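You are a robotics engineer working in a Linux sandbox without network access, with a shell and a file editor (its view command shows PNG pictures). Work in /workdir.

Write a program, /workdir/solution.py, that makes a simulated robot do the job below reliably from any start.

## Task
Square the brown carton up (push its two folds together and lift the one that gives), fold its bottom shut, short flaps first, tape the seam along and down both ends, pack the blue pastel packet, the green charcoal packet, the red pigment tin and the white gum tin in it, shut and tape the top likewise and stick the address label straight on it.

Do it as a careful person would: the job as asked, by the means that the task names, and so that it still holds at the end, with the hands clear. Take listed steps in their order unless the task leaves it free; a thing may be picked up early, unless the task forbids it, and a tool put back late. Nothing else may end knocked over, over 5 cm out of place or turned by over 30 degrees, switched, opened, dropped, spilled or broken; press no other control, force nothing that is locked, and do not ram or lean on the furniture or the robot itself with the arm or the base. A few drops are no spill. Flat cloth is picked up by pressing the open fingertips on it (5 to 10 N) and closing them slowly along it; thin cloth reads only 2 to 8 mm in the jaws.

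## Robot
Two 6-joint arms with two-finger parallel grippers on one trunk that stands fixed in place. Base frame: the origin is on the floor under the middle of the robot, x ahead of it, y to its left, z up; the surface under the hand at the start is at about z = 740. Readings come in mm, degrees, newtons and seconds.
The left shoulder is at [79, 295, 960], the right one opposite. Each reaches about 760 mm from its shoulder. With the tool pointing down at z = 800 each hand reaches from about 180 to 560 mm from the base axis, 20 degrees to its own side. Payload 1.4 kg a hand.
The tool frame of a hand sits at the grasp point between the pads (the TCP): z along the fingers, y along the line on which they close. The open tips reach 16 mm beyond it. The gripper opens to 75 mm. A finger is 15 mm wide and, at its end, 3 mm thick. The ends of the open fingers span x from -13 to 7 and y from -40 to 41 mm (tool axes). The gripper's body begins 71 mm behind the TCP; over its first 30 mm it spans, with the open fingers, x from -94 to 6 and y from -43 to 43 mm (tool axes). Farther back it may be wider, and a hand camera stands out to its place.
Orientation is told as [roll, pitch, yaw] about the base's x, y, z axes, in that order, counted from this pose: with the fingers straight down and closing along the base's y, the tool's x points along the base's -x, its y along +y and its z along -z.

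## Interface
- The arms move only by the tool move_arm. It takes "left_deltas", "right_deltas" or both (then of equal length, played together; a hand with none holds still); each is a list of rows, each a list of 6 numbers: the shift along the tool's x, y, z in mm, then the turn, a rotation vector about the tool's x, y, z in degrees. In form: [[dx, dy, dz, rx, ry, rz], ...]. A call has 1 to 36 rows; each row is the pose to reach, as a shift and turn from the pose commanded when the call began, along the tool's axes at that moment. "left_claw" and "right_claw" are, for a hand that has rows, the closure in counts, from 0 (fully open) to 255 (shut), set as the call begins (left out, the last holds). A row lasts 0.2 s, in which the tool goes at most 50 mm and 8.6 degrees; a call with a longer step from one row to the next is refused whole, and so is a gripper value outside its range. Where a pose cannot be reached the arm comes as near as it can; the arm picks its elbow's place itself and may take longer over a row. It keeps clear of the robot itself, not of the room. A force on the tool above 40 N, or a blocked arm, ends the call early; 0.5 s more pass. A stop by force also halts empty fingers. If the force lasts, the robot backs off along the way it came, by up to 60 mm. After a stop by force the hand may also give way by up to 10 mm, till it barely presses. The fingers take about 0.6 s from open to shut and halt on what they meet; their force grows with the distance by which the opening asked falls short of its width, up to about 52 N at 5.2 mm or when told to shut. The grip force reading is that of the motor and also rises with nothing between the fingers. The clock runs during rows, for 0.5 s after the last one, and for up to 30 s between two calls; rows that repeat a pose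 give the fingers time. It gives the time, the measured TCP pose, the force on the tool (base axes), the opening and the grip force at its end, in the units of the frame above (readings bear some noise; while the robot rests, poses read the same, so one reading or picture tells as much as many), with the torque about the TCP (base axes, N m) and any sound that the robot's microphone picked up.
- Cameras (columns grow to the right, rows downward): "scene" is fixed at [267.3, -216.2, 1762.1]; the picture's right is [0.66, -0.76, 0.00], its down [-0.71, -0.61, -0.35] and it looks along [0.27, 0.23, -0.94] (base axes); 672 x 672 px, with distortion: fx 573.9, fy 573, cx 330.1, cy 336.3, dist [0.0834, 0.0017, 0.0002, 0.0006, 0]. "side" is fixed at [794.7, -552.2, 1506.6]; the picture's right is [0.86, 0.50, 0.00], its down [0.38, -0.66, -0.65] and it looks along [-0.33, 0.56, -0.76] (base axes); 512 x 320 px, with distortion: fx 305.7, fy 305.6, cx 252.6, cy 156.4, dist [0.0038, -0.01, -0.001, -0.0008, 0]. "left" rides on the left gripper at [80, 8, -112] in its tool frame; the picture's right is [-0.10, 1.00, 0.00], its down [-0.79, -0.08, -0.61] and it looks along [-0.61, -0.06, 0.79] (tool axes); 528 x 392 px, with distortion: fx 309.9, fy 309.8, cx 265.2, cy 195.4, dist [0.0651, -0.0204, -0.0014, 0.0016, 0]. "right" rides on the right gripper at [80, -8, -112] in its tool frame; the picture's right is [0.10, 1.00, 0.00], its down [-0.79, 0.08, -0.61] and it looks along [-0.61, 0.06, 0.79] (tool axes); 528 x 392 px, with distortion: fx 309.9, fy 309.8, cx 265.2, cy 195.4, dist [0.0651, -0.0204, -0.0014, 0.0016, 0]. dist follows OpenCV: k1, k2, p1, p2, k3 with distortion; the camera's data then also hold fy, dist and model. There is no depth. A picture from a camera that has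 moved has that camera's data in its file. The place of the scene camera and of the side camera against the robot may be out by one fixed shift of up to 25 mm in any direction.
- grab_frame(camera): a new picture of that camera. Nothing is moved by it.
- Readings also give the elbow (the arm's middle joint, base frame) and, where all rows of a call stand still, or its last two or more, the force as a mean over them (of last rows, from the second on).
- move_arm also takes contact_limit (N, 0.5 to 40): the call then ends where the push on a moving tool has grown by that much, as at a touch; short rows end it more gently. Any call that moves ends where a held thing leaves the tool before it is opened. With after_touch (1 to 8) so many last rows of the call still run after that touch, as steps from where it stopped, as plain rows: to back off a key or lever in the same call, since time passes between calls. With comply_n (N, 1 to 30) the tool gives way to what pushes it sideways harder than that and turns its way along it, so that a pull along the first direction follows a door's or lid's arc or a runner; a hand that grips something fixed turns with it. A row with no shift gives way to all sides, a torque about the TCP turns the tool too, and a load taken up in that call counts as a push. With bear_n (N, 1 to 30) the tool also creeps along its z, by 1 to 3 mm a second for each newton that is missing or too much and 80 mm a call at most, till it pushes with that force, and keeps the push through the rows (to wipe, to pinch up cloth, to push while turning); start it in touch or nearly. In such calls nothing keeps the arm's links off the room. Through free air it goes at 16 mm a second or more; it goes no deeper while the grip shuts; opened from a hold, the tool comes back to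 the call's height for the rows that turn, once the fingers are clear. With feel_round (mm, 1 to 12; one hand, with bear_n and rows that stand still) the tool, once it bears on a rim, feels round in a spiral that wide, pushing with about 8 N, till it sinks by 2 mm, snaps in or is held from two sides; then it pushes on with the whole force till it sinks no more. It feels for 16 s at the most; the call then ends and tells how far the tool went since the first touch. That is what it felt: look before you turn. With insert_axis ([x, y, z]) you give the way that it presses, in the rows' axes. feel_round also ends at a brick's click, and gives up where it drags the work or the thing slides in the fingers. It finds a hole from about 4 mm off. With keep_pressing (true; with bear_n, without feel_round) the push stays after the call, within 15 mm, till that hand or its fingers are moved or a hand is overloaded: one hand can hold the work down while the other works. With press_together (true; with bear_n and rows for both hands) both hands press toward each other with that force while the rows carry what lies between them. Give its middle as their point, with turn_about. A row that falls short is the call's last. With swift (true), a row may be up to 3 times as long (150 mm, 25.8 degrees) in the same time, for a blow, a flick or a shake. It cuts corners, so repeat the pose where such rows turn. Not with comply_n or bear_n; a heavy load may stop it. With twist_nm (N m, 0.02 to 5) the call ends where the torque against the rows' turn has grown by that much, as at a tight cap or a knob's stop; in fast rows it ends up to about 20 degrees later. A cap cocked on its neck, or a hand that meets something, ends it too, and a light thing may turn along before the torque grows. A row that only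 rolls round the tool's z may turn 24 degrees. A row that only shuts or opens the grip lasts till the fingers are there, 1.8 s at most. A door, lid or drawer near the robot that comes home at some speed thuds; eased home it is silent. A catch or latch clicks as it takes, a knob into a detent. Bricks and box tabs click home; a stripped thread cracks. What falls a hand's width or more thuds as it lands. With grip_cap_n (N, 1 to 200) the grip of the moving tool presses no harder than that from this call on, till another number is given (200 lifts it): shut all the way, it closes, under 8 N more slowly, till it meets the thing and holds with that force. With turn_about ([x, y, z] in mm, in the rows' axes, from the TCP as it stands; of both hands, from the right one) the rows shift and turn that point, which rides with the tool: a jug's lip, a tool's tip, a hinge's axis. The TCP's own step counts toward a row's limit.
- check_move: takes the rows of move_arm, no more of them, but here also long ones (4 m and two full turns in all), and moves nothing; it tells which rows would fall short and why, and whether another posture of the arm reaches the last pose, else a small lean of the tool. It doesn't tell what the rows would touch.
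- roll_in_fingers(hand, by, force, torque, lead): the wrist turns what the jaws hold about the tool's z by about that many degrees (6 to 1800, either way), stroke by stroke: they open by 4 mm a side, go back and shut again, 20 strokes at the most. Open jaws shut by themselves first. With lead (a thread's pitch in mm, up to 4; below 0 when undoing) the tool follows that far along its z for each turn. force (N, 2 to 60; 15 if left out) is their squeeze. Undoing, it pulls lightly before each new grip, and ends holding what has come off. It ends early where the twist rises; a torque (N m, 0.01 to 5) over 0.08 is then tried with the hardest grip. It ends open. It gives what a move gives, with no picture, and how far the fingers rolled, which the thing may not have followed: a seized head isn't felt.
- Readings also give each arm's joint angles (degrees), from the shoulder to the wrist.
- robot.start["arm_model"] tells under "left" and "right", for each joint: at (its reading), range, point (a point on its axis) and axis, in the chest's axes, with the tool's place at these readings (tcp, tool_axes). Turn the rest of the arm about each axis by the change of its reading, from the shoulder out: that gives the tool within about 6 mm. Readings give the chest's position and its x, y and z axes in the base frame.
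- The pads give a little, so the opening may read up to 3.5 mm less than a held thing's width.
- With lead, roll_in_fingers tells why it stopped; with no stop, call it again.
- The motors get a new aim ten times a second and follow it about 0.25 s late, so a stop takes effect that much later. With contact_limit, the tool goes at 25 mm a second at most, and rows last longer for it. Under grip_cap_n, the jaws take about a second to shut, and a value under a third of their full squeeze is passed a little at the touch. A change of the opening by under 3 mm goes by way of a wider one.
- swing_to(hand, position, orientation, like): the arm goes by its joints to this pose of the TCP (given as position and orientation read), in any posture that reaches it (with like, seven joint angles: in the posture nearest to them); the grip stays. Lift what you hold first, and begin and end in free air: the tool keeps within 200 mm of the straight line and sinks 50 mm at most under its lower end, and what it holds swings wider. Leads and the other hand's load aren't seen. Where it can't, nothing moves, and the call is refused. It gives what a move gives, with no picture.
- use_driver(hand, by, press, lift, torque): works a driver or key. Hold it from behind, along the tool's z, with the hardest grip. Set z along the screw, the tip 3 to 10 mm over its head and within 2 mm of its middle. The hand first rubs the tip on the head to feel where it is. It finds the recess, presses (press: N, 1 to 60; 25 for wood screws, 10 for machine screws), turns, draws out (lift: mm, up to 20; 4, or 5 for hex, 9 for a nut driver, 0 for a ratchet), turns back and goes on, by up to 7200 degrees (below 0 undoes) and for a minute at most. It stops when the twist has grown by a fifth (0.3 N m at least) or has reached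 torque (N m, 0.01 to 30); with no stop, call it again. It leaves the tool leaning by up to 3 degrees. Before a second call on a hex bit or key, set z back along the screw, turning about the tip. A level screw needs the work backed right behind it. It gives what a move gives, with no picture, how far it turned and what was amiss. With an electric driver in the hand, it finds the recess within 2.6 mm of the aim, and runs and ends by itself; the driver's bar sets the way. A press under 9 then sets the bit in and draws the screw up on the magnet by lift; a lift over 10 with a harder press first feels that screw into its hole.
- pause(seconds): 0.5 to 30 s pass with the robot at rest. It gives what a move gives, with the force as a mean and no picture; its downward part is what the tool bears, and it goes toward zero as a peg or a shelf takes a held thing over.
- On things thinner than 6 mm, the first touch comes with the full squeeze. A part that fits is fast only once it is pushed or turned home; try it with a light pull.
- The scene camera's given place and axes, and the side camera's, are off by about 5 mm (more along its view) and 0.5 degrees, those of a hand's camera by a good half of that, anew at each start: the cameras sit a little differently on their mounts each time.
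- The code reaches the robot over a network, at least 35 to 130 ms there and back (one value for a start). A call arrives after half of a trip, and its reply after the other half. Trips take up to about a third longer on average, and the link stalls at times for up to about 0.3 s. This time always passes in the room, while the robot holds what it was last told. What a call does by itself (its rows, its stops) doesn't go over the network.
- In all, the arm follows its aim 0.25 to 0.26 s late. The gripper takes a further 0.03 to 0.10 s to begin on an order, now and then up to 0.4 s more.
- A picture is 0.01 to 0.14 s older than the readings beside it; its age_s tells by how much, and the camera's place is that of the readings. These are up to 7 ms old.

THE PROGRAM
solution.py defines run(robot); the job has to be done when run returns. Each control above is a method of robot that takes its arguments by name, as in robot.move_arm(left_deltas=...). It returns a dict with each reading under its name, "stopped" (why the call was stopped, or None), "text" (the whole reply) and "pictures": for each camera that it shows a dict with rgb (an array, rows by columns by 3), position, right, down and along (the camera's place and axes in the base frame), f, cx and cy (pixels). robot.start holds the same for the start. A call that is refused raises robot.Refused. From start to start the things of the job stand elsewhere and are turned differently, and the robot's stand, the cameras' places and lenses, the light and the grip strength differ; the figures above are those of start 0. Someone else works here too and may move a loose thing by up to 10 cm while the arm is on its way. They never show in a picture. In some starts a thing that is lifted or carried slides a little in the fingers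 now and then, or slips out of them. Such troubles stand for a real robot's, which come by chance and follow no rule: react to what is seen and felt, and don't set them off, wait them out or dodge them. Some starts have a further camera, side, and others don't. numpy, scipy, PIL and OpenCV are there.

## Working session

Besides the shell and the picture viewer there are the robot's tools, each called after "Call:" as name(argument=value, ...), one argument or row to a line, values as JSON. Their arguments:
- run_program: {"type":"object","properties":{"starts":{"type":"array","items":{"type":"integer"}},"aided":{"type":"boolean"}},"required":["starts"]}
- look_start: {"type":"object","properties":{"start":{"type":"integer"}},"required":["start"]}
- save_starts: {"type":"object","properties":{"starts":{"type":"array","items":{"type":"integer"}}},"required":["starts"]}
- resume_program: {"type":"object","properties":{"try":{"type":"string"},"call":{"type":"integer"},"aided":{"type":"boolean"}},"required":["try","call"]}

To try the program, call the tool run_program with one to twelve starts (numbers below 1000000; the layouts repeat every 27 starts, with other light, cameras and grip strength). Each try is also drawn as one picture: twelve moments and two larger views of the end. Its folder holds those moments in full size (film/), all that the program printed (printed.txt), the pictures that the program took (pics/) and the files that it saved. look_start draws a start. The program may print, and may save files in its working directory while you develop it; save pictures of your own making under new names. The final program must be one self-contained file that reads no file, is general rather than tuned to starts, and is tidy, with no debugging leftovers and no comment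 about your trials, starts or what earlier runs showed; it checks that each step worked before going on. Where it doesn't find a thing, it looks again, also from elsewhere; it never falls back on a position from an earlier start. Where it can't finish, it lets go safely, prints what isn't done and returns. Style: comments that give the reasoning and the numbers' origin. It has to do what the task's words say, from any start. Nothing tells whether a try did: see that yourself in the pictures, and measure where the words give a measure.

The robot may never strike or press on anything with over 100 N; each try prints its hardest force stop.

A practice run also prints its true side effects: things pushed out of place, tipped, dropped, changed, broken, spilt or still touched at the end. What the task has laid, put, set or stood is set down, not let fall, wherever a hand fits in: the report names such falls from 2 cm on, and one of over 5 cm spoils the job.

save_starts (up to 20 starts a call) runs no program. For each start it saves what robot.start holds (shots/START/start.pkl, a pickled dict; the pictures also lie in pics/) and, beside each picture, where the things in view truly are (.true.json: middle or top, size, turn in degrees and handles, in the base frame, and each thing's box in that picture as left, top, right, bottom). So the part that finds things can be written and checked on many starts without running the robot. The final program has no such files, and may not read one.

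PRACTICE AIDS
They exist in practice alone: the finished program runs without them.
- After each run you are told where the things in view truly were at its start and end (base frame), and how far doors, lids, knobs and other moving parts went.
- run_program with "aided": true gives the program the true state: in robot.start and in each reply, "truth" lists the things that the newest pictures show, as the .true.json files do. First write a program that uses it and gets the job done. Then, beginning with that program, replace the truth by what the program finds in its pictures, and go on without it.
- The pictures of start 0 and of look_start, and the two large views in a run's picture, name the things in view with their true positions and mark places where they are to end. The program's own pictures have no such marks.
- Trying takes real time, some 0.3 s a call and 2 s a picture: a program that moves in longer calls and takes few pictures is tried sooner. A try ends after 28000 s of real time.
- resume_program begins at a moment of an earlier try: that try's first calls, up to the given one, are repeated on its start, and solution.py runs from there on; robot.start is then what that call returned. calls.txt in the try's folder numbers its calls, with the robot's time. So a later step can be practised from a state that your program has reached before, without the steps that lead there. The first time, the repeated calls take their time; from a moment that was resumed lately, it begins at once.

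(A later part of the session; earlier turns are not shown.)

```bash
cd /workdir; ls; wc -l dev/*.py
```

```text
dev
mk.py
mont.py
pics
pt.sh
runs
shots
showlog.py
solution.py
start0
tab.py
v
   18 dev/camlib.py
   24 dev/e1.py
   11 dev/e10.py
   24 dev/e11.py
   25 dev/e12.py
   25 dev/e2.py
   19 dev/e3.py
   22 dev/e4.py
   20 dev/e5.py
    6 dev/e6.py
    6 dev/e7.py
   15 dev/e8.py
   15 dev/e9.py
   19 dev/fit1.py
   28 dev/hand.py
  197 dev/lib0.py
    4 dev/pre.py
   23 dev/s1.py
   22 dev/s2.py
   18 dev/s3.py
   11 dev/s4.py
   16 dev/s5.py
   40 dev/s6.py
  136 dev/steps.py
  744 total
```

```bash
cd /workdir; cat dev/lib0.py dev/hand.py
```

```text
import numpy as np, cv2, pickle
from scipy.spatial.transform import Rotation as Rot
np.set_printoptions(precision=1, suppress=True, linewidth=160)
R_DOWN=np.diag([-1.,1,-1])
TABLE=740.
def unit(v):
    v=np.asarray(v,float); return v/np.linalg.norm(v)
def rot(axis,deg):
    a=unit(axis); t=np.radians(deg)
    K=np.array([[0,-a[2],a[1]],[a[2],0,-a[0]],[-a[1],a[0],0]])
    return np.eye(3)+np.sin(t)*K+(1-np.cos(t))*K@K
def rz(d): return rot([0,0,1],d)
def ry(d): return rot([0,1,0],d)
def rx(d): return rot([1,0,0],d)
def ori(o): return Rot.from_euler('xyz',o,degrees=True).as_matrix()@R_DOWN
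def rpy(R): return Rot.from_matrix(R@R_DOWN).as_euler('xyz',degrees=True)
def rvec(R): return Rot.from_matrix(R).as_rotvec(degrees=True)
def rmat(v): return Rot.from_rotvec(v,degrees=True).as_matrix()
J6=[0,1,3,4,5,6]
LIM=np.array([[-148,173],[-88,118],[2,175],[-88,88],[2,178],[-118,118.]])
def _rx(t): c,s=np.cos(t),np.sin(t); return np.array([[1,0,0],[0,c,-s],[0,s,c]])
def _ry(t): c,s=np.cos(t),np.sin(t); return np.array([[c,0,s],[0,1,0],[-s,0,c]])
def _rz(t): c,s=np.cos(t),np.sin(t); return np.array([[c,-s,0],[s,c,0],[0,0,1]])
class Kin:
    lim=LIM
    def __init__(s,h,*a):
        s.s=1 if h=='right' else -1; s.base=np.array([60,-300.*s.s,960])
    def chain(s,q):
        a=np.radians(q); R1=_rz(s.s*a[0]); er=R1[:,0]; et=R1[:,1]; ez=R1[:,2]
        d=lambda t: np.sin(t)*er+np.cos(t)*ez
        sh=s.base+20*er; el=sh+264*d(a[1]); w4=el+252.25*d(a[1]+a[2]-np.radians(13.76))
        be=a[1]+a[2]+a[3]; w5=w4+74*d(be); R4=R1@_ry(be); R=R4@_rx(s.s*(a[4]-np.pi/2))@_rz(s.s*a[5])
        return w5+R@[44,0,166.3],R,np.array([s.base,sh,el,w4,w5,w5]),np.array([s.s*ez,et,et,et,s.s*R4[:,0],s.s*R[:,2]])
    def fk(s,q): return s.chain(q)[:2]
    def jac(s,q):
        p,R,P,A=s.chain(q)
        return np.vstack([np.cross(A,p-P).T,A.T])
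    def solve(s,p,R):
        """joints and margin in degrees (below 0: out of reach)"""
        w=p-R@[44,0,166.3]-s.base; psi=np.arctan2(w[1],w[0]); Q=_rz(-psi)@R
        a=np.arcsin(np.clip(-Q[1,2],-1,1)); be=np.arctan2(Q[0,2],Q[2,2])
        if be<-np.pi/3: be+=2*np.pi
        c=np.arctan2(Q[1,0],Q[1,1])
        r=np.hypot(w[0],w[1])-20-74*np.sin(be); z=w[2]-74*np.cos(be); D=np.hypot(r,z)
        ce=(D*D-264**2-252.25**2)/(2*264*252.25); e=np.arccos(np.clip(ce,-1,1))
        j2=np.arctan2(r,z)-np.arctan2(252.25*np.sin(e),264+252.25*np.cos(e))
        q=np.degrees([s.s*psi,j2,e,0,s.s*a,s.s*c]); q[2]+=13.76; q[4]+=90; q[3]=np.degrees(be)-q[1]-q[2]
        return q,min((q-LIM[:,0]).min(),(LIM[:,1]-q).min(),(512-D)/2)
    def ik(s,p,R,q=None):
        q,m=s.solve(p,R); return np.clip(q,LIM[:,0],LIM[:,1]),max(0,-m)*10
KP=np.array([80,80,80,10,10,10.])
DB=np.array([.3,1.2,.7,.9,.85,.85])
TIP=np.array([-3,0,16.])
HANDS=('left','right')
class Bot:
    def __init__(s,robot):
        s.robot=robot; s.r=robot.start; st=robot.start
        if RESUME:
            import base64
            s.__dict__.update(pickle.loads(base64.b64decode(RESUME))); s.r={**s.r0,**st}; s.log=[]
            s.kin={h:Kin(h) for h in HANDS}; s.rec(); return
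        s.model=st['arm_model']; s.chest=np.array(st['chest position']); s.mem={}
        s.kin={h:Kin(h) for h in HANDS}
        s.cmd={h:s.q(h) for h in HANDS}; s.des=dict(s.cmd)
        s.W={h:np.zeros(3) for h in HANDS}; s.dir={h:np.zeros(6) for h in HANDS}
        s.off={h:np.zeros(6) for h in HANDS}; s.pt={h:TIP.copy() for h in HANDS}
        s.log=[]
    def q(s,h): return np.array(s.r[h+'_joint angles'])[J6]
    def pose(s,h):
        R=ori(s.r[h+'_orientation']); return np.array(s.r[h+'_position'])+R@s.pt[h],R
    def aim(s,h):
        p,R=s.kin[h].fk(s.des[h]); return p+R@s.pt[h],R
    def F(s,h): return np.array(s.r[h+'_ft_force'])
    def rec(s,tag=''):
        s.log.append(dict(tag=tag,r={k:v for k,v in s.r.items() if k not in('pictures','text')},state=pickle.dumps({k:getattr(s,k) for k in('model','chest','mem','cmd','des','W','dir','off','pt')})))
    def ik(s,h,p,R,q=None):
        q,e=s.kin[h].ik(np.array(p,float)-R@s.pt[h],R,s.des[h] if q is None else q)
        if e>2: print('UNREACHABLE',h,np.array(p),rpy(R),q,round(e))
        return q
    def give(s,h,q,F):
        p,R,P,A=s.kin[h].chain(q)
        w,c=s.mem.get('load'+h,(0,np.zeros(3)))
        return np.degrees((np.cross(A,p+R@s.pt[h]-P)@F+w*np.cross(A,p+R@c-P)[:,2])/1000/KP)
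    def Fext(s,h):
        p,R,P,A=s.kin[h].chain(s.q(h)); J=np.cross(A,p+R@s.pt[h]-P)/1000
        w=1/(KP*np.radians(DB))
        return np.linalg.lstsq(J*w[:,None],KP*np.radians(s.cmd[h]-s.q(h)-s.off[h]-s.give(h,s.q(h),np.zeros(3)))*w,rcond=None)[0]
    def play(s,paths,claw={},fric=1.,**kw):
        """paths: hand -> list of (q_des, force)"""
        n=max(len(v) for v in paths.values()); C={}
        for h,v in paths.items():
            v=list(v)+[v[-1]]*(n-len(v)); out=[s.cmd[h]]; prev=s.des[h]; d=s.dir[h].copy()
            for q,F in v:
                dq=q-prev; d=np.where(np.abs(dq)>0.01,np.sign(dq),d); prev=q
                out.append(np.clip(q+s.off[h]+fric*d*DB+s.give(h,q,F),s.kin[h].lim[:,0]+.3,s.kin[h].lim[:,1]-.3))
            C[h]=out; s.des[h]=prev; s.W[h]=v[-1][1]; s.dir[h]=d
        return s.send(C,claw,**kw)
    def send(s,C,claw={},**kw):
        rows={h:[] for h in C}; n=len(next(iter(C.values())))
        for i in range(1,n):
            m=1
            for h,v in C.items():
                a,b=s.kin[h].fk(v[i-1]),s.kin[h].fk(v[i])
                m=max(m,int(np.ceil(np.linalg.norm(a[0]-b[0])/46)),int(np.ceil(np.linalg.norm(rvec(a[1].T@b[1]))/8.1)))
            for h,v in C.items(): rows[h]+=[v[i-1]+(v[i]-v[i-1])*k/m for k in range(1,m+1)]
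        n=len(next(iter(rows.values())))
        for k in range(0,n,36):
            a=dict(kw)
            for h,v in rows.items():
                p0,R0=s.kin[h].fk(s.cmd[h])
                a[h+'_deltas']=[[float(x) for x in np.r_[R0.T@(p-p0),rvec(R0.T@R)]] for p,R in map(s.kin[h].fk,v[k:k+36])]
                if h in claw: a[h+'_claw']=int(claw[h])
                s.cmd[h]=v[k:k+36][-1]
            s.r=s.robot.move_arm(**a); s.rec('rows')
            if s.r['stopped']:
                print('STOPPED',s.r['stopped'])
                for h in rows: s.cmd[h]=s.q(h); s.des[h]=s.q(h); s.W[h]=np.zeros(3)
                break
        return s.r
    def path(s,h,way,step=30,turn=7,n=None):
        """way: list of (p,R[,F]); straight lines from the present aim"""
        a=s.aim(h)+(s.W[h],); q=s.des[h]; out=[]
        for w in way:
            b=(np.array(w[0],float) if w[0] is not None else a[0],w[1] if len(w)>1 and w[1] is not None else a[1],np.array(w[2],float) if len(w)>2 else np.zeros(3))
            v=rvec(a[1].T@b[1]); m=n or int(max(1,np.ceil(np.linalg.norm(b[0]-a[0])/step),np.ceil(np.linalg.norm(v)/turn),np.ceil(np.linalg.norm(b[2]-a[2])/5)))
            for k in range(1,m+1):
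                q=s.ik(h,a[0]+(b[0]-a[0])*k/m,a[1]@rmat(v*k/m),q); out.append((q,a[2]+(b[2]-a[2])*k/m))
            a=b
        return out
    def jpath(s,h,p,R,seed=None):
        qb=s.ik(h,p,R,seed); qa=s.des[h]; n=int(np.abs(qb-qa).max()/5)+1
        return [(qa+(qb-qa)*k/n,np.zeros(3)) for k in range(1,n+1)]
    def go(s,h,p,R=None,F=(0,0,0),claw=None,step=30,hold=0,**kw):
        L=s.path(h,[(p,R,F)],step)
        return s.play({h:L+[L[-1]]*hold},{} if claw is None else {h:claw},**kw)
    def go2(s,wl,wr,claw={},step=30,n=None,**kw):
        return s.play({'left':s.path('left',wl,step,n=n),'right':s.path('right',wr,step,n=n)},claw,**kw)
    def goj(s,h,p,R,claw=None,seed=None): return s.play({h:s.jpath(h,p,R,seed)},{} if claw is None else {h:claw})
    def settle(s,hs=HANDS,n=3,tol=.25):
        hs=[hs] if isinstance(hs,str) else hs
        for _ in range(n):
            C={}
            for h in hs:
                e=s.des[h]-s.q(h); big=np.abs(e)>tol*np.array([1,1,1,1.5,1.5,2])
                if not big.any(): continue
                d=np.where(big,np.sign(e),s.dir[h])
                s.off[h]=s.off[h]+np.where(big&(d==s.dir[h]),e,0)+np.where(big&(d!=s.dir[h]),.5*e,0); s.dir[h]=d
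                c=s.des[h]+s.off[h]+d*DB+s.give(h,s.des[h],s.W[h]); C[h]=[s.cmd[h],c,c]
            if not C: break
            s.send(C)
    def grip(s,h,claw,n=3,**kw): return s.send({h:[s.cmd[h]]*(n+1)},{h:claw},**kw)
    def show(s,h,tag=''):
        p,R=s.pose(h)
        print(tag,h,'t',s.r['time_s'],'p',p,'rpy',rpy(R),'aim-p',s.aim(h)[0]-p,'F',s.F(h),'op',s.r[h+'_opening'],'q',s.q(h))
    def pic(s,c):
        r=s.robot.grab_frame(camera=c); s.truth=r.get('truth'); return r['pictures'][c]
    def save(s): pickle.dump(s.log,open('log.pkl','wb'))
def things(r): return {t['name'].replace('brown carton ',''):t for t in r['truth']}
def state(r):
    T=things(r); s=''
    for k,t in T.items():
        if 'now' in t: s+=' %s=%g'%(''.join(w[0] for w in k.split()),t['now'])
    for k in('brown carton','red tape gun'):
        if k in T: s+=' | %s %s yaw %s tilt %s'%(k,T[k]['centre'],T[k]['yaw'],T[k]['tilt'])
    return s
Z=np.array([0,0,1.])

def run(robot):
    b=Bot(robot)
    try: main(b)
    finally: b.save()
X=np.array([1.,0,0]); Y=np.array([0,1.,0])
def tool(z,x):
    z=unit(z); y=unit(np.cross(z,x)); return np.array([np.cross(y,z),y,z]).T
def cs(a): return np.cos(np.radians(a)),np.sin(np.radians(a))
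def carton_truth(r):
    T=things(r); A=[];B=[];DA=[];DB_=[]
    for s_,(a,w,h,ax) in dict(front=(0,-86.75,50.5,[1,0,0]),back=(0,86.75,50.5,[-1,0,0]),left=(-121.75,0,47,[0,0,-1]),right=(121.75,0,47,[0,0,1])).items():
        for e,sg in(('bottom',-1),('top',1)):
            t=T.get('%s %s flap'%(s_,e))
            if t:
                A.append([a,sg*h,w]);B.append(t['pivot'])
                if w: DA.append(np.array(ax)*sg*100); DB_.append(np.array(t['axis'])*100)
    A=np.array(A,float);B=np.array(B,float)
    a=np.vstack([A-A.mean(0)]+DA); b_=np.vstack([B-B.mean(0)]+DB_)
    R=Rot.align_vectors(b_,a)[0].as_matrix()
    return B.mean(0)-R@A.mean(0),R
def cstate(r):
    T=things(r)
    try: c,R=carton_truth(r); s='c %s u %s v %s'%(c.round(),(100*R[:,0]).round(),(100*R[:,1]).round())
    except Exception as e: s='?'
    return s+''.join(' %s=%.0f'%(''.join(w[0] for w in k.split()),t['now']) for k,t in sorted(T.items()) if 'now' in t and k not in('back wall',) and (abs(t['now'])>1.5))
def pr(b,tag,hs=HANDS):
    s='%s t%.0f'%(tag,b.r['time_s'])
    for h in hs:
        p,R=b.pose(h); s+=' %s%s e%s F%s'%(h[0],p.round(),(p-b.aim(h)[0]).round(),b.Fext(h).round())
    print(s.replace('. ',' ').replace('.]',']').replace('  ',' '),cstate(b.r).replace('. ',' ').replace('.]',']').replace('  ',' '))
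from scipy.spatial import cKDTree
def box_pts(x0,x1,y0,y1,z0,z1,d=9):
    g=np.stack(np.meshgrid(*[np.linspace(a,b,int((b-a)/d)+2) for a,b in((x0,x1),(y0,y1),(z0,z1))],indexing='ij'),-1)
    m=np.ones(g.shape[:3],bool); m[1:-1,1:-1,1:-1]=False
    return g[m]
def hand_pts(opening=0):
    P=[]
    for t in np.arange(0,79,4.):
        xm=np.interp(t,[0,45,58,64],[-6,-51,-76,-94]); th=np.interp(t,[0,26,66],[2,6.5,24])
        for x in np.linspace(xm,7,int((7-xm)/8)+2):
            for y in(0,th):
                P+=[[x,opening/2+y,16-t],[x,-opening/2-y,16-t]]
    cyl=[[-44+30*np.cos(a),30*np.sin(a),z] for a in np.arange(0,6.28,.4) for z in np.arange(-170,-100,10)]
    return np.vstack([P,box_pts(-94,6,-43,43,-101,-62),box_pts(-92,-70,-15,15,-112,-101),cyl,box_pts(-14,80,-6,6,-128,-116),box_pts(70,100,-20,20,-138,-106)])
HP={o:hand_pts(o) for o in(0,75)}
def arm_balls(kin,q):
    p,R,P,A=kin.chain(q); C=[];r=[]
    for a,b_,rr in((P[1],P[2],40),(P[2],P[3],42),(P[3],P[4],42)):
        n=int(np.linalg.norm(b_-a)/30)+2; C+=list(np.linspace(a,b_,n)); r+=[rr]*n
    return np.array(C),np.array(r,float)
def clearance(kin,q,op=(0,0),extra=None):
    W={};B={}
    for h,o in zip(HANDS,op):
        p,R=kin[h].fk(q[h]); pts=HP[o] if h=='left' or extra is None else np.vstack([HP[o],extra]); W[h]=p+pts@R.T; B[h]=arm_balls(kin[h],q[h])
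    T={h:cKDTree(W[h]) for h in HANDS}
    d=T['left'].query(W['right'])[0].min()
    for h,g in(HANDS,HANDS[::-1]): d=min(d,(T[g].query(B[h][0])[0]-B[h][1]).min())
    return min(d,(np.linalg.norm(B['left'][0][:,None]-B['right'][0],axis=-1)-B['left'][1][:,None]-B['right'][1]).min())
```

```bash
cd /workdir; cat dev/steps.py dev/e10.py mk.py pt.sh
```

```text
def square(b,C,yaw,slide=110):
    u=rz(yaw)@X; v=np.cross(Z,u); R0=tool(-Z,-v)
    RL=rot(v,-35)@R0; RR=rot(v,-25)@R0
    pl=C-135*u-0*v; prr=C+305*u-0*v
    b.play({'left':b.jpath('left',pl+70*Z,RL),'right':b.jpath('right',prr+70*Z,RR)},{'left':255,'right':255})
    b.go2([(pl+22*Z,RL)],[(prr+22*Z,RR)],step=15); b.go2([(pl+3*Z,RL,-2*Z)],[(prr+2*Z,RR,-2*Z)],n=6); pr(b,'go')
    b.go2([(pl+12*u,RL,-3*Z+5*u),(pl+12*u,RL,-3*Z+25*u)],[(prr-15*u+1*Z,RR,-5*u),(prr-15*u+3*Z,RR,-25*u)],n=4); pr(b,'push')
    def at(a,f,sh=0,up=0):
        c,s=cs(a); sh=sh*u
        lean=np.interp(a,[20,85,110,135],[-25,-10,-30,-35])
        r=(prr-20*u+sh+170*((c-1)*u+s*Z)-np.interp(a,[0,10,95,135],[0,10,8,14])*Z,rot(v,lean)@R0,-f*u+np.interp(a,[70,100],[0,-2])*Z)
        back=np.clip((a-108)/12,0,1)
        l=(pl+12*u+sh+up*Z+back*(-70*u+60*Z)+np.clip((a-120)/15,0,1)*(-70*u+70*Z),rot(v,np.interp(a,[85,100],[-35,-48]))@R0,((0 if up else np.interp(a,[20,35],[-3,-1]))*Z+f*u)*(1-back))
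        return [l],[r]
    for grp in (((10,22),(20,15),(30,8)),((45,4),(60,2),(75,1),(85,1)),((85,1,0,12),(85,1,slide/2,12),(85,1,slide,12)),((95,1,slide,12),(108,1,slide,12)),((114,0,slide,12),(120,0,slide,12)),((128,0,slide,12),(140,0,slide,12))):
        W=[at(*x) for x in grp]
        b.go2(sum((w[0] for w in W),[]),sum((w[1] for w in W),[]),n=3); pr(b,'lift %d'%grp[-1][0])
        if b.r['stopped']: return False
    b.r=b.robot.pause(seconds=4)
    b.play({'right':b.path('right',[(at(a,0,slide)[1][0][0]+d*(u+.5*Z),at(a,0,slide)[1][0][1]) for a,d in ((120,0),(105,5),(90,15))]+[(at(80,0,slide)[1][0][0]+40*u+40*Z,R0)])}); pr(b,'back')
    return True
def side_pose(h,c,u,spin,down,fwd):
    sg=1 if h=='right' else -1
    z=unit(-sg*u-np.tan(np.radians(down))*Z+np.tan(np.radians(fwd))*np.cross(Z,u))
    return rot(z,sg*spin)@tool(z,-Z)
def side_choice(b,h,c,u,c2,u2,deg):
    sg=1 if h=='right' else -1; best=None
    for down in(10,20,30,40):
        for fwd in(-10,0,10,20,30,40):
            for s0 in range(-180,180,15):
                m=1e9
                for t in(0,.5,1):
                    ut=unit(u+(u2-u)*t); R=side_pose(h,c,ut,s0+deg*t,down,fwd)
                    m=min(m,b.kin[h].solve(c+(c2-c)*t+sg*123.5*ut-R@TIP,R)[1])
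                sc=min(m,15)-.3*np.hypot(down,fwd)+.01*m
                if best is None or sc>best[0]: best=(sc,m,s0,down,fwd)
    print(h,'choice',best)
    return best[2:]
def turn(b,c,u,deg,c2,u2,f=8,up=TABLE+185):
    """squeeze the end walls at c and spin the hands; u points to the right"""
    ch={h:side_choice(b,h,c,u,c2,u2,deg) for h in HANDS}
    def hands(c,u,a,gap,f):
        return [(c+sg*(123.5+gap)*u,side_pose(h,c,u,ch[h][0]+a,*ch[h][1:]),-sg*f*u+(.6*Z if f else 0)) for h,sg in(('left',-1),('right',1))]
    l,r=hands(c,u,0,40,0)
    b.play({'left':b.jpath('left',l[0]+140*Z-30*u,l[1]),'right':b.jpath('right',r[0]+140*Z+30*u,r[1])},{'left':255,'right':255})
    b.go2([l],[r]); b.settle(n=1); pr(b,'beside')
    def go(ws,**k):
        W=[hands(*w) for w in ws]; b.go2([w[0] for w in W],[w[1] for w in W],**k)
    go([(c,u,0,0,0),(c,u,0,0,f)],n=4); pr(b,'squeezed')
    up=max(c[2],c2[2],up)
    top=np.r_[c[:2],up]; top2=np.r_[c2[:2],up]
    go([(top,u,0,0,f)],n=5); pr(b,'up')
    n=int(abs(deg)/30)
    for k in range(1,n+1):
        go([(top+(top2-top)*k/n,unit(u+(u2-u)*k/n),deg*k/n,0,f)],n=5); pr(b,'spin %d'%(deg*k/n))
    go([(c2,u2,deg,0,f)],n=6); pr(b,'down')
    go([(c2,u2,deg,0,0),(c2,u2,deg,45,0)],n=3); pr(b,'let go')
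def stand(b,c,u,S,u2,p0=30,p1=78):
    h='right'; v=np.cross(Z,u); b.pt[h]=np.zeros(3)
    sx=max((1,-1),key=lambda sx:b.kin[h].solve(c-122*v+87*Z,tool(rot(-u,p0)@v,sx*u))[1]+b.kin[h].solve(np.r_[S,1000.]+87*np.cross(Z,u2),tool(rot(-u2,p1)@np.cross(Z,u2),sx*u2))[1])
    R=tool(rot(-u,p0)@v,sx*u); P=c-122*v+87*Z
    b.goj(h,P-60*v+40*Z,R,claw=60); b.go(h,P-45*v+15*Z); b.settle(h,n=1); pr(b,'before flap',[h]); b.pic(h)
    b.go(h,P+8*Z,step=12); pr(b,'at flap',[h])
    b.go(h,P+40*Z+10*v,claw=255,step=7); pr(b,'pinched %s'%b.r[h+'_opening'],[h]); b.pic(h)
    piv0=c+133*v-85*Z; piv1=np.r_[S,TABLE]-85*np.cross(Z,u2)
    def at(th):
        t=np.clip((th-10)/70,0,1); ut=unit(u+(u2-u)*t); vt=np.cross(Z,ut); Q=rot(-ut,th); pitch=min(p1,th+p0-10*t)
        z=rot(-ut,pitch)@vt
        return piv0+(piv1-piv0)*t+Q@(-183.5*vt+172*Z)-72*z,tool(z,sx*ut)
    for grp in((10,20),(30,40),(50,60),(70,80),(90,)):
        b.play({h:b.path(h,[at(t) for t in grp],step=15)}); pr(b,'stand %d'%grp[-1],[h])
    b.grip(h,100); pr(b,'open',[h])
    p,R=b.aim(h); b.go(h,p-45*R[:,2],step=15); pr(b,'off',[h]); b.pt[h]=TIP.copy()
SG={'left':-1,'right':1}
def vee(h,u,lean,fwd,twist=0):
    f=np.cross(Z,u); z=unit(-Z-SG[h]*np.tan(np.radians(lean))*u+np.tan(np.radians(fwd))*f)
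    return tool(z,rz(-SG[h]*twist)@(SG[h]*u))
def fold_short(b,c,u,amax=175,hold=6):
    f=np.cross(Z,u)
    def at(h,a,out=0,F=0):
        n=-SG[h]*u; co,si=cs(a); fw=np.interp(a,[0,120],[25,10]) if h=='right' else 5; rho=np.interp(a,[60,130],[62,56]); nn=-co*n+si*Z
        return (c+47*Z-121.75*n+rho*(si*n+co*Z)+(5+out)*nn+(.8*fw-15*(h=='right'))*f,vee(h,u,np.interp(a,[0,120,165],[35,28,12]),fw,np.interp(a,[60,140],[30,10])*(h=='right')),-F*nn)
    b.play({h:b.jpath(h,at(h,0,70)[0]+50*Z,at(h,0)[1]) for h in HANDS},{h:255 for h in HANDS})
    b.go2([at('left',0,30)],[at('right',0,30)]); pr(b,'beside')
    for grp in((0,15,30),(45,60,75,90),(105,120),(135,150),(165,amax)):
        b.go2(*[[at(h,a,0,min(3,a/15)) for a in grp] for h in HANDS],n=3); pr(b,'short %d'%grp[-1])
    b.r=b.robot.pause(seconds=hold); pr(b,'held'); b.pic('side')
    b.go2(*[[at(h,a,o) for a,o in((160,0),(140,0),(120,0),(100,5),(80,10),(60,25))] for h in HANDS],n=2); pr(b,'released')
    b.go2(*[[(at(h,0,10)[0]+70*Z,vee(h,u,35,30 if h=='right' else 10,30*(h=='right')))] for h in HANDS]); pr(b,'up')
def fold_long(b,c,u,hold=5):
    f=np.cross(Z,u)
    RH={'right':vee('right',u,32,20,20),'left':vee('left',u,50,-2,80)}; S={'left':0,'right':0}
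    def dr(h,a): return cs(a)[1]*SG[h]*f+cs(a)[0]*Z
    hinge={h:c+50.5*Z-86.75*SG[h]*f for h in HANDS}
    def at(h,a,out=0,k=0,up=0):
        s=max(a,S[h]); N=k*(130*min(1,a/10)+6*a)/63
        p=hinge[h]+87*dr(h,a)-24*dr(h,s)+(8 if h=='left' else 5)*dr(h,a-90)-out*SG[h]*f+up*Z+SG[h]*np.interp(a,[45,80],[10,22])*u
        return p,RH[h],N*dr(h,s+90)
    def ang(h):
        p=b.pose(h)[0]-hinge[h]; r=np.hypot(p@f,p[2])
        return np.degrees(np.arctan2(SG[h]*p@f,p[2])+6/r),r
    b.go2(*[[(at(h,0,15,0,40)[0]+SG[h]*100*u,at(h,0)[1]),at(h,0,20,0,40)] for h in HANDS])
    b.go2(*[[at(h,0,20)] for h in HANDS]); pr(b,'beside')
    b.go2(*[[at(h,a,0,1) for a in(0,10,20,30)] for h in HANDS],n=3); pr(b,'long 30')
    k={h:1 for h in HANDS}; a=30
    for i in range(10):
        m={h:ang(h) for h in HANDS}; print(np.array(m['left']),np.array(m['right']),k)
        if min(m[h][0] for h in HANDS)>84: break
        for h in HANDS: k[h]=round(float(np.clip(k[h]+(a-m[h][0])/60,.6,1.7)),2)
        a=min(90,min(m[h][0] for h in HANDS)+15)
        b.go2(*[[at(h,a,0,k[h])] for h in HANDS],n=4); pr(b,'long %d'%a)
        if b.r['stopped']: return
    b.pic('side')
    b.r=b.robot.pause(seconds=hold); pr(b,'held')
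    b.go2(*[[at(h,80,0,.4),at(h,60,0,0,5),(at(h,50,10,0,15)[0]+SG[h]*20*u,)] for h in HANDS],n=3); pr(b,'released')
    b.pic('side')
RN=np.array([[0,0,-1],[0,-1,0],[-1,0,0.]])
TILT=8; PG=np.array([-192,33.5,-3.]); RG=ori([0,-TILT,0])@rz(180); COM=np.array([-130,48,0.])
def take_gun(b,G,yaw):
    h='right'; b.pt[h]=np.zeros(3); com=G+rz(yaw)@COM
    for y2 in np.arange(yaw,yaw+60):
        P=com+rz(y2)@(PG-COM); R=rz(y2)@RG
        if min(b.kin[h].solve(p,R)[1] for p in(P,P+100*Z))>3: break
    P0=G+rz(yaw)@PG; P0=P0+.3*(P-P0); print('gun turned by',y2-yaw)
    b.goj(h,P0+110*Z,R,claw=0); b.go(h,P0+45*Z); b.pic(h)
    b.go(h,P0,step=12); b.go(h,P,claw=255,step=4,hold=3); pr(b,'gun gripped %s'%b.r[h+'_opening'],[h])
    b.mem['load'+h]=(3.9,RG.T@(COM-PG))
    b.go(h,P+120*Z); b.pic(h); print(things(dict(truth=b.truth)).get('red tape gun'))
    b.pt[h]=RG.T@-PG
def gun(u,phi):
    """tool axes with the gun nose down, leaning phi toward the left"""
    return np.array([np.cross(Z,u),-u,Z]).T@rx(-phi)@RN@RG
def hold_seam(b,c,u,F=12):
    h='left'; R=vee(h,u,36,5); p=c-80*u+54*Z
    b.play({h:b.path(h,[(p+90*Z-20*u,R)])},{h:0}); b.pic(h)
    b.play({h:b.path(h,[(p+40*Z,R),(p+20*Z,R,-5*Z),(p,R,-F*Z)],n=3)}); pr(b,'seam held',[h])
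def frame(b):
    b.pic('side'); b.r['truth']=b.truth
    c,R=carton_truth(b.r); u=R[:,0].copy(); u[2]=0
    return c,unit(u)
def main(b):
    c,u=frame(b); fold_long(b,c,u)
    b.go2(*[[(b.aim(h)[0]+25*Z+SG[h]*110*u,)] for h in HANDS])
    b.goj('right',np.array([440,-470,930.]),ori([0,-20,0])); b.pic('right'); g=things(dict(truth=b.truth)).get('red tape gun')
    c,u=frame(b); hold_seam(b,c,u,8)
    take_gun(b,np.array(g['centre'])+rz(g['yaw'])@[141.5,-50.5,0],g['yaw'])
    b.goj('right',c+200*u+40*Z,gun(u,0)); pr(b,'gun ready'); b.pic('left'); b.pic('side')
import sys,pickle,base64
res=None
if len(sys.argv)>2:
    run,call=sys.argv[2],int(sys.argv[3])
    t=[float(l.split()[1]) for l in open(f'runs/{run}/calls.txt') if l.split()[0]==str(call)][0]
    L=[l for l in pickle.load(open(f'runs/{run}/log.pkl','rb')) if l['r']['time_s']<=t+.06][-1]
    st=pickle.loads(L['state']); st['r0']=L['r']; res=base64.b64encode(pickle.dumps(st))
    print('resume at',t,L['r']['time_s'])
open('solution.py','w').write('RESUME=%r\n'%res+open('dev/lib0.py').read()+open('dev/hand.py').read()+open('dev/steps.py').read()+open(sys.argv[1]).read())
#!/bin/bash
# compact printed output of the newest (or given) run
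d=$(ls -d runs/${1}* | tail -1); echo $d
sed 's/\. / /g; s/\.\]/]/g; s/  */ /g; s/\[ /[/g; s/-0\([] ]\)/0\1/g' $d/printed.txt | cut -c1-${2:-200}
```

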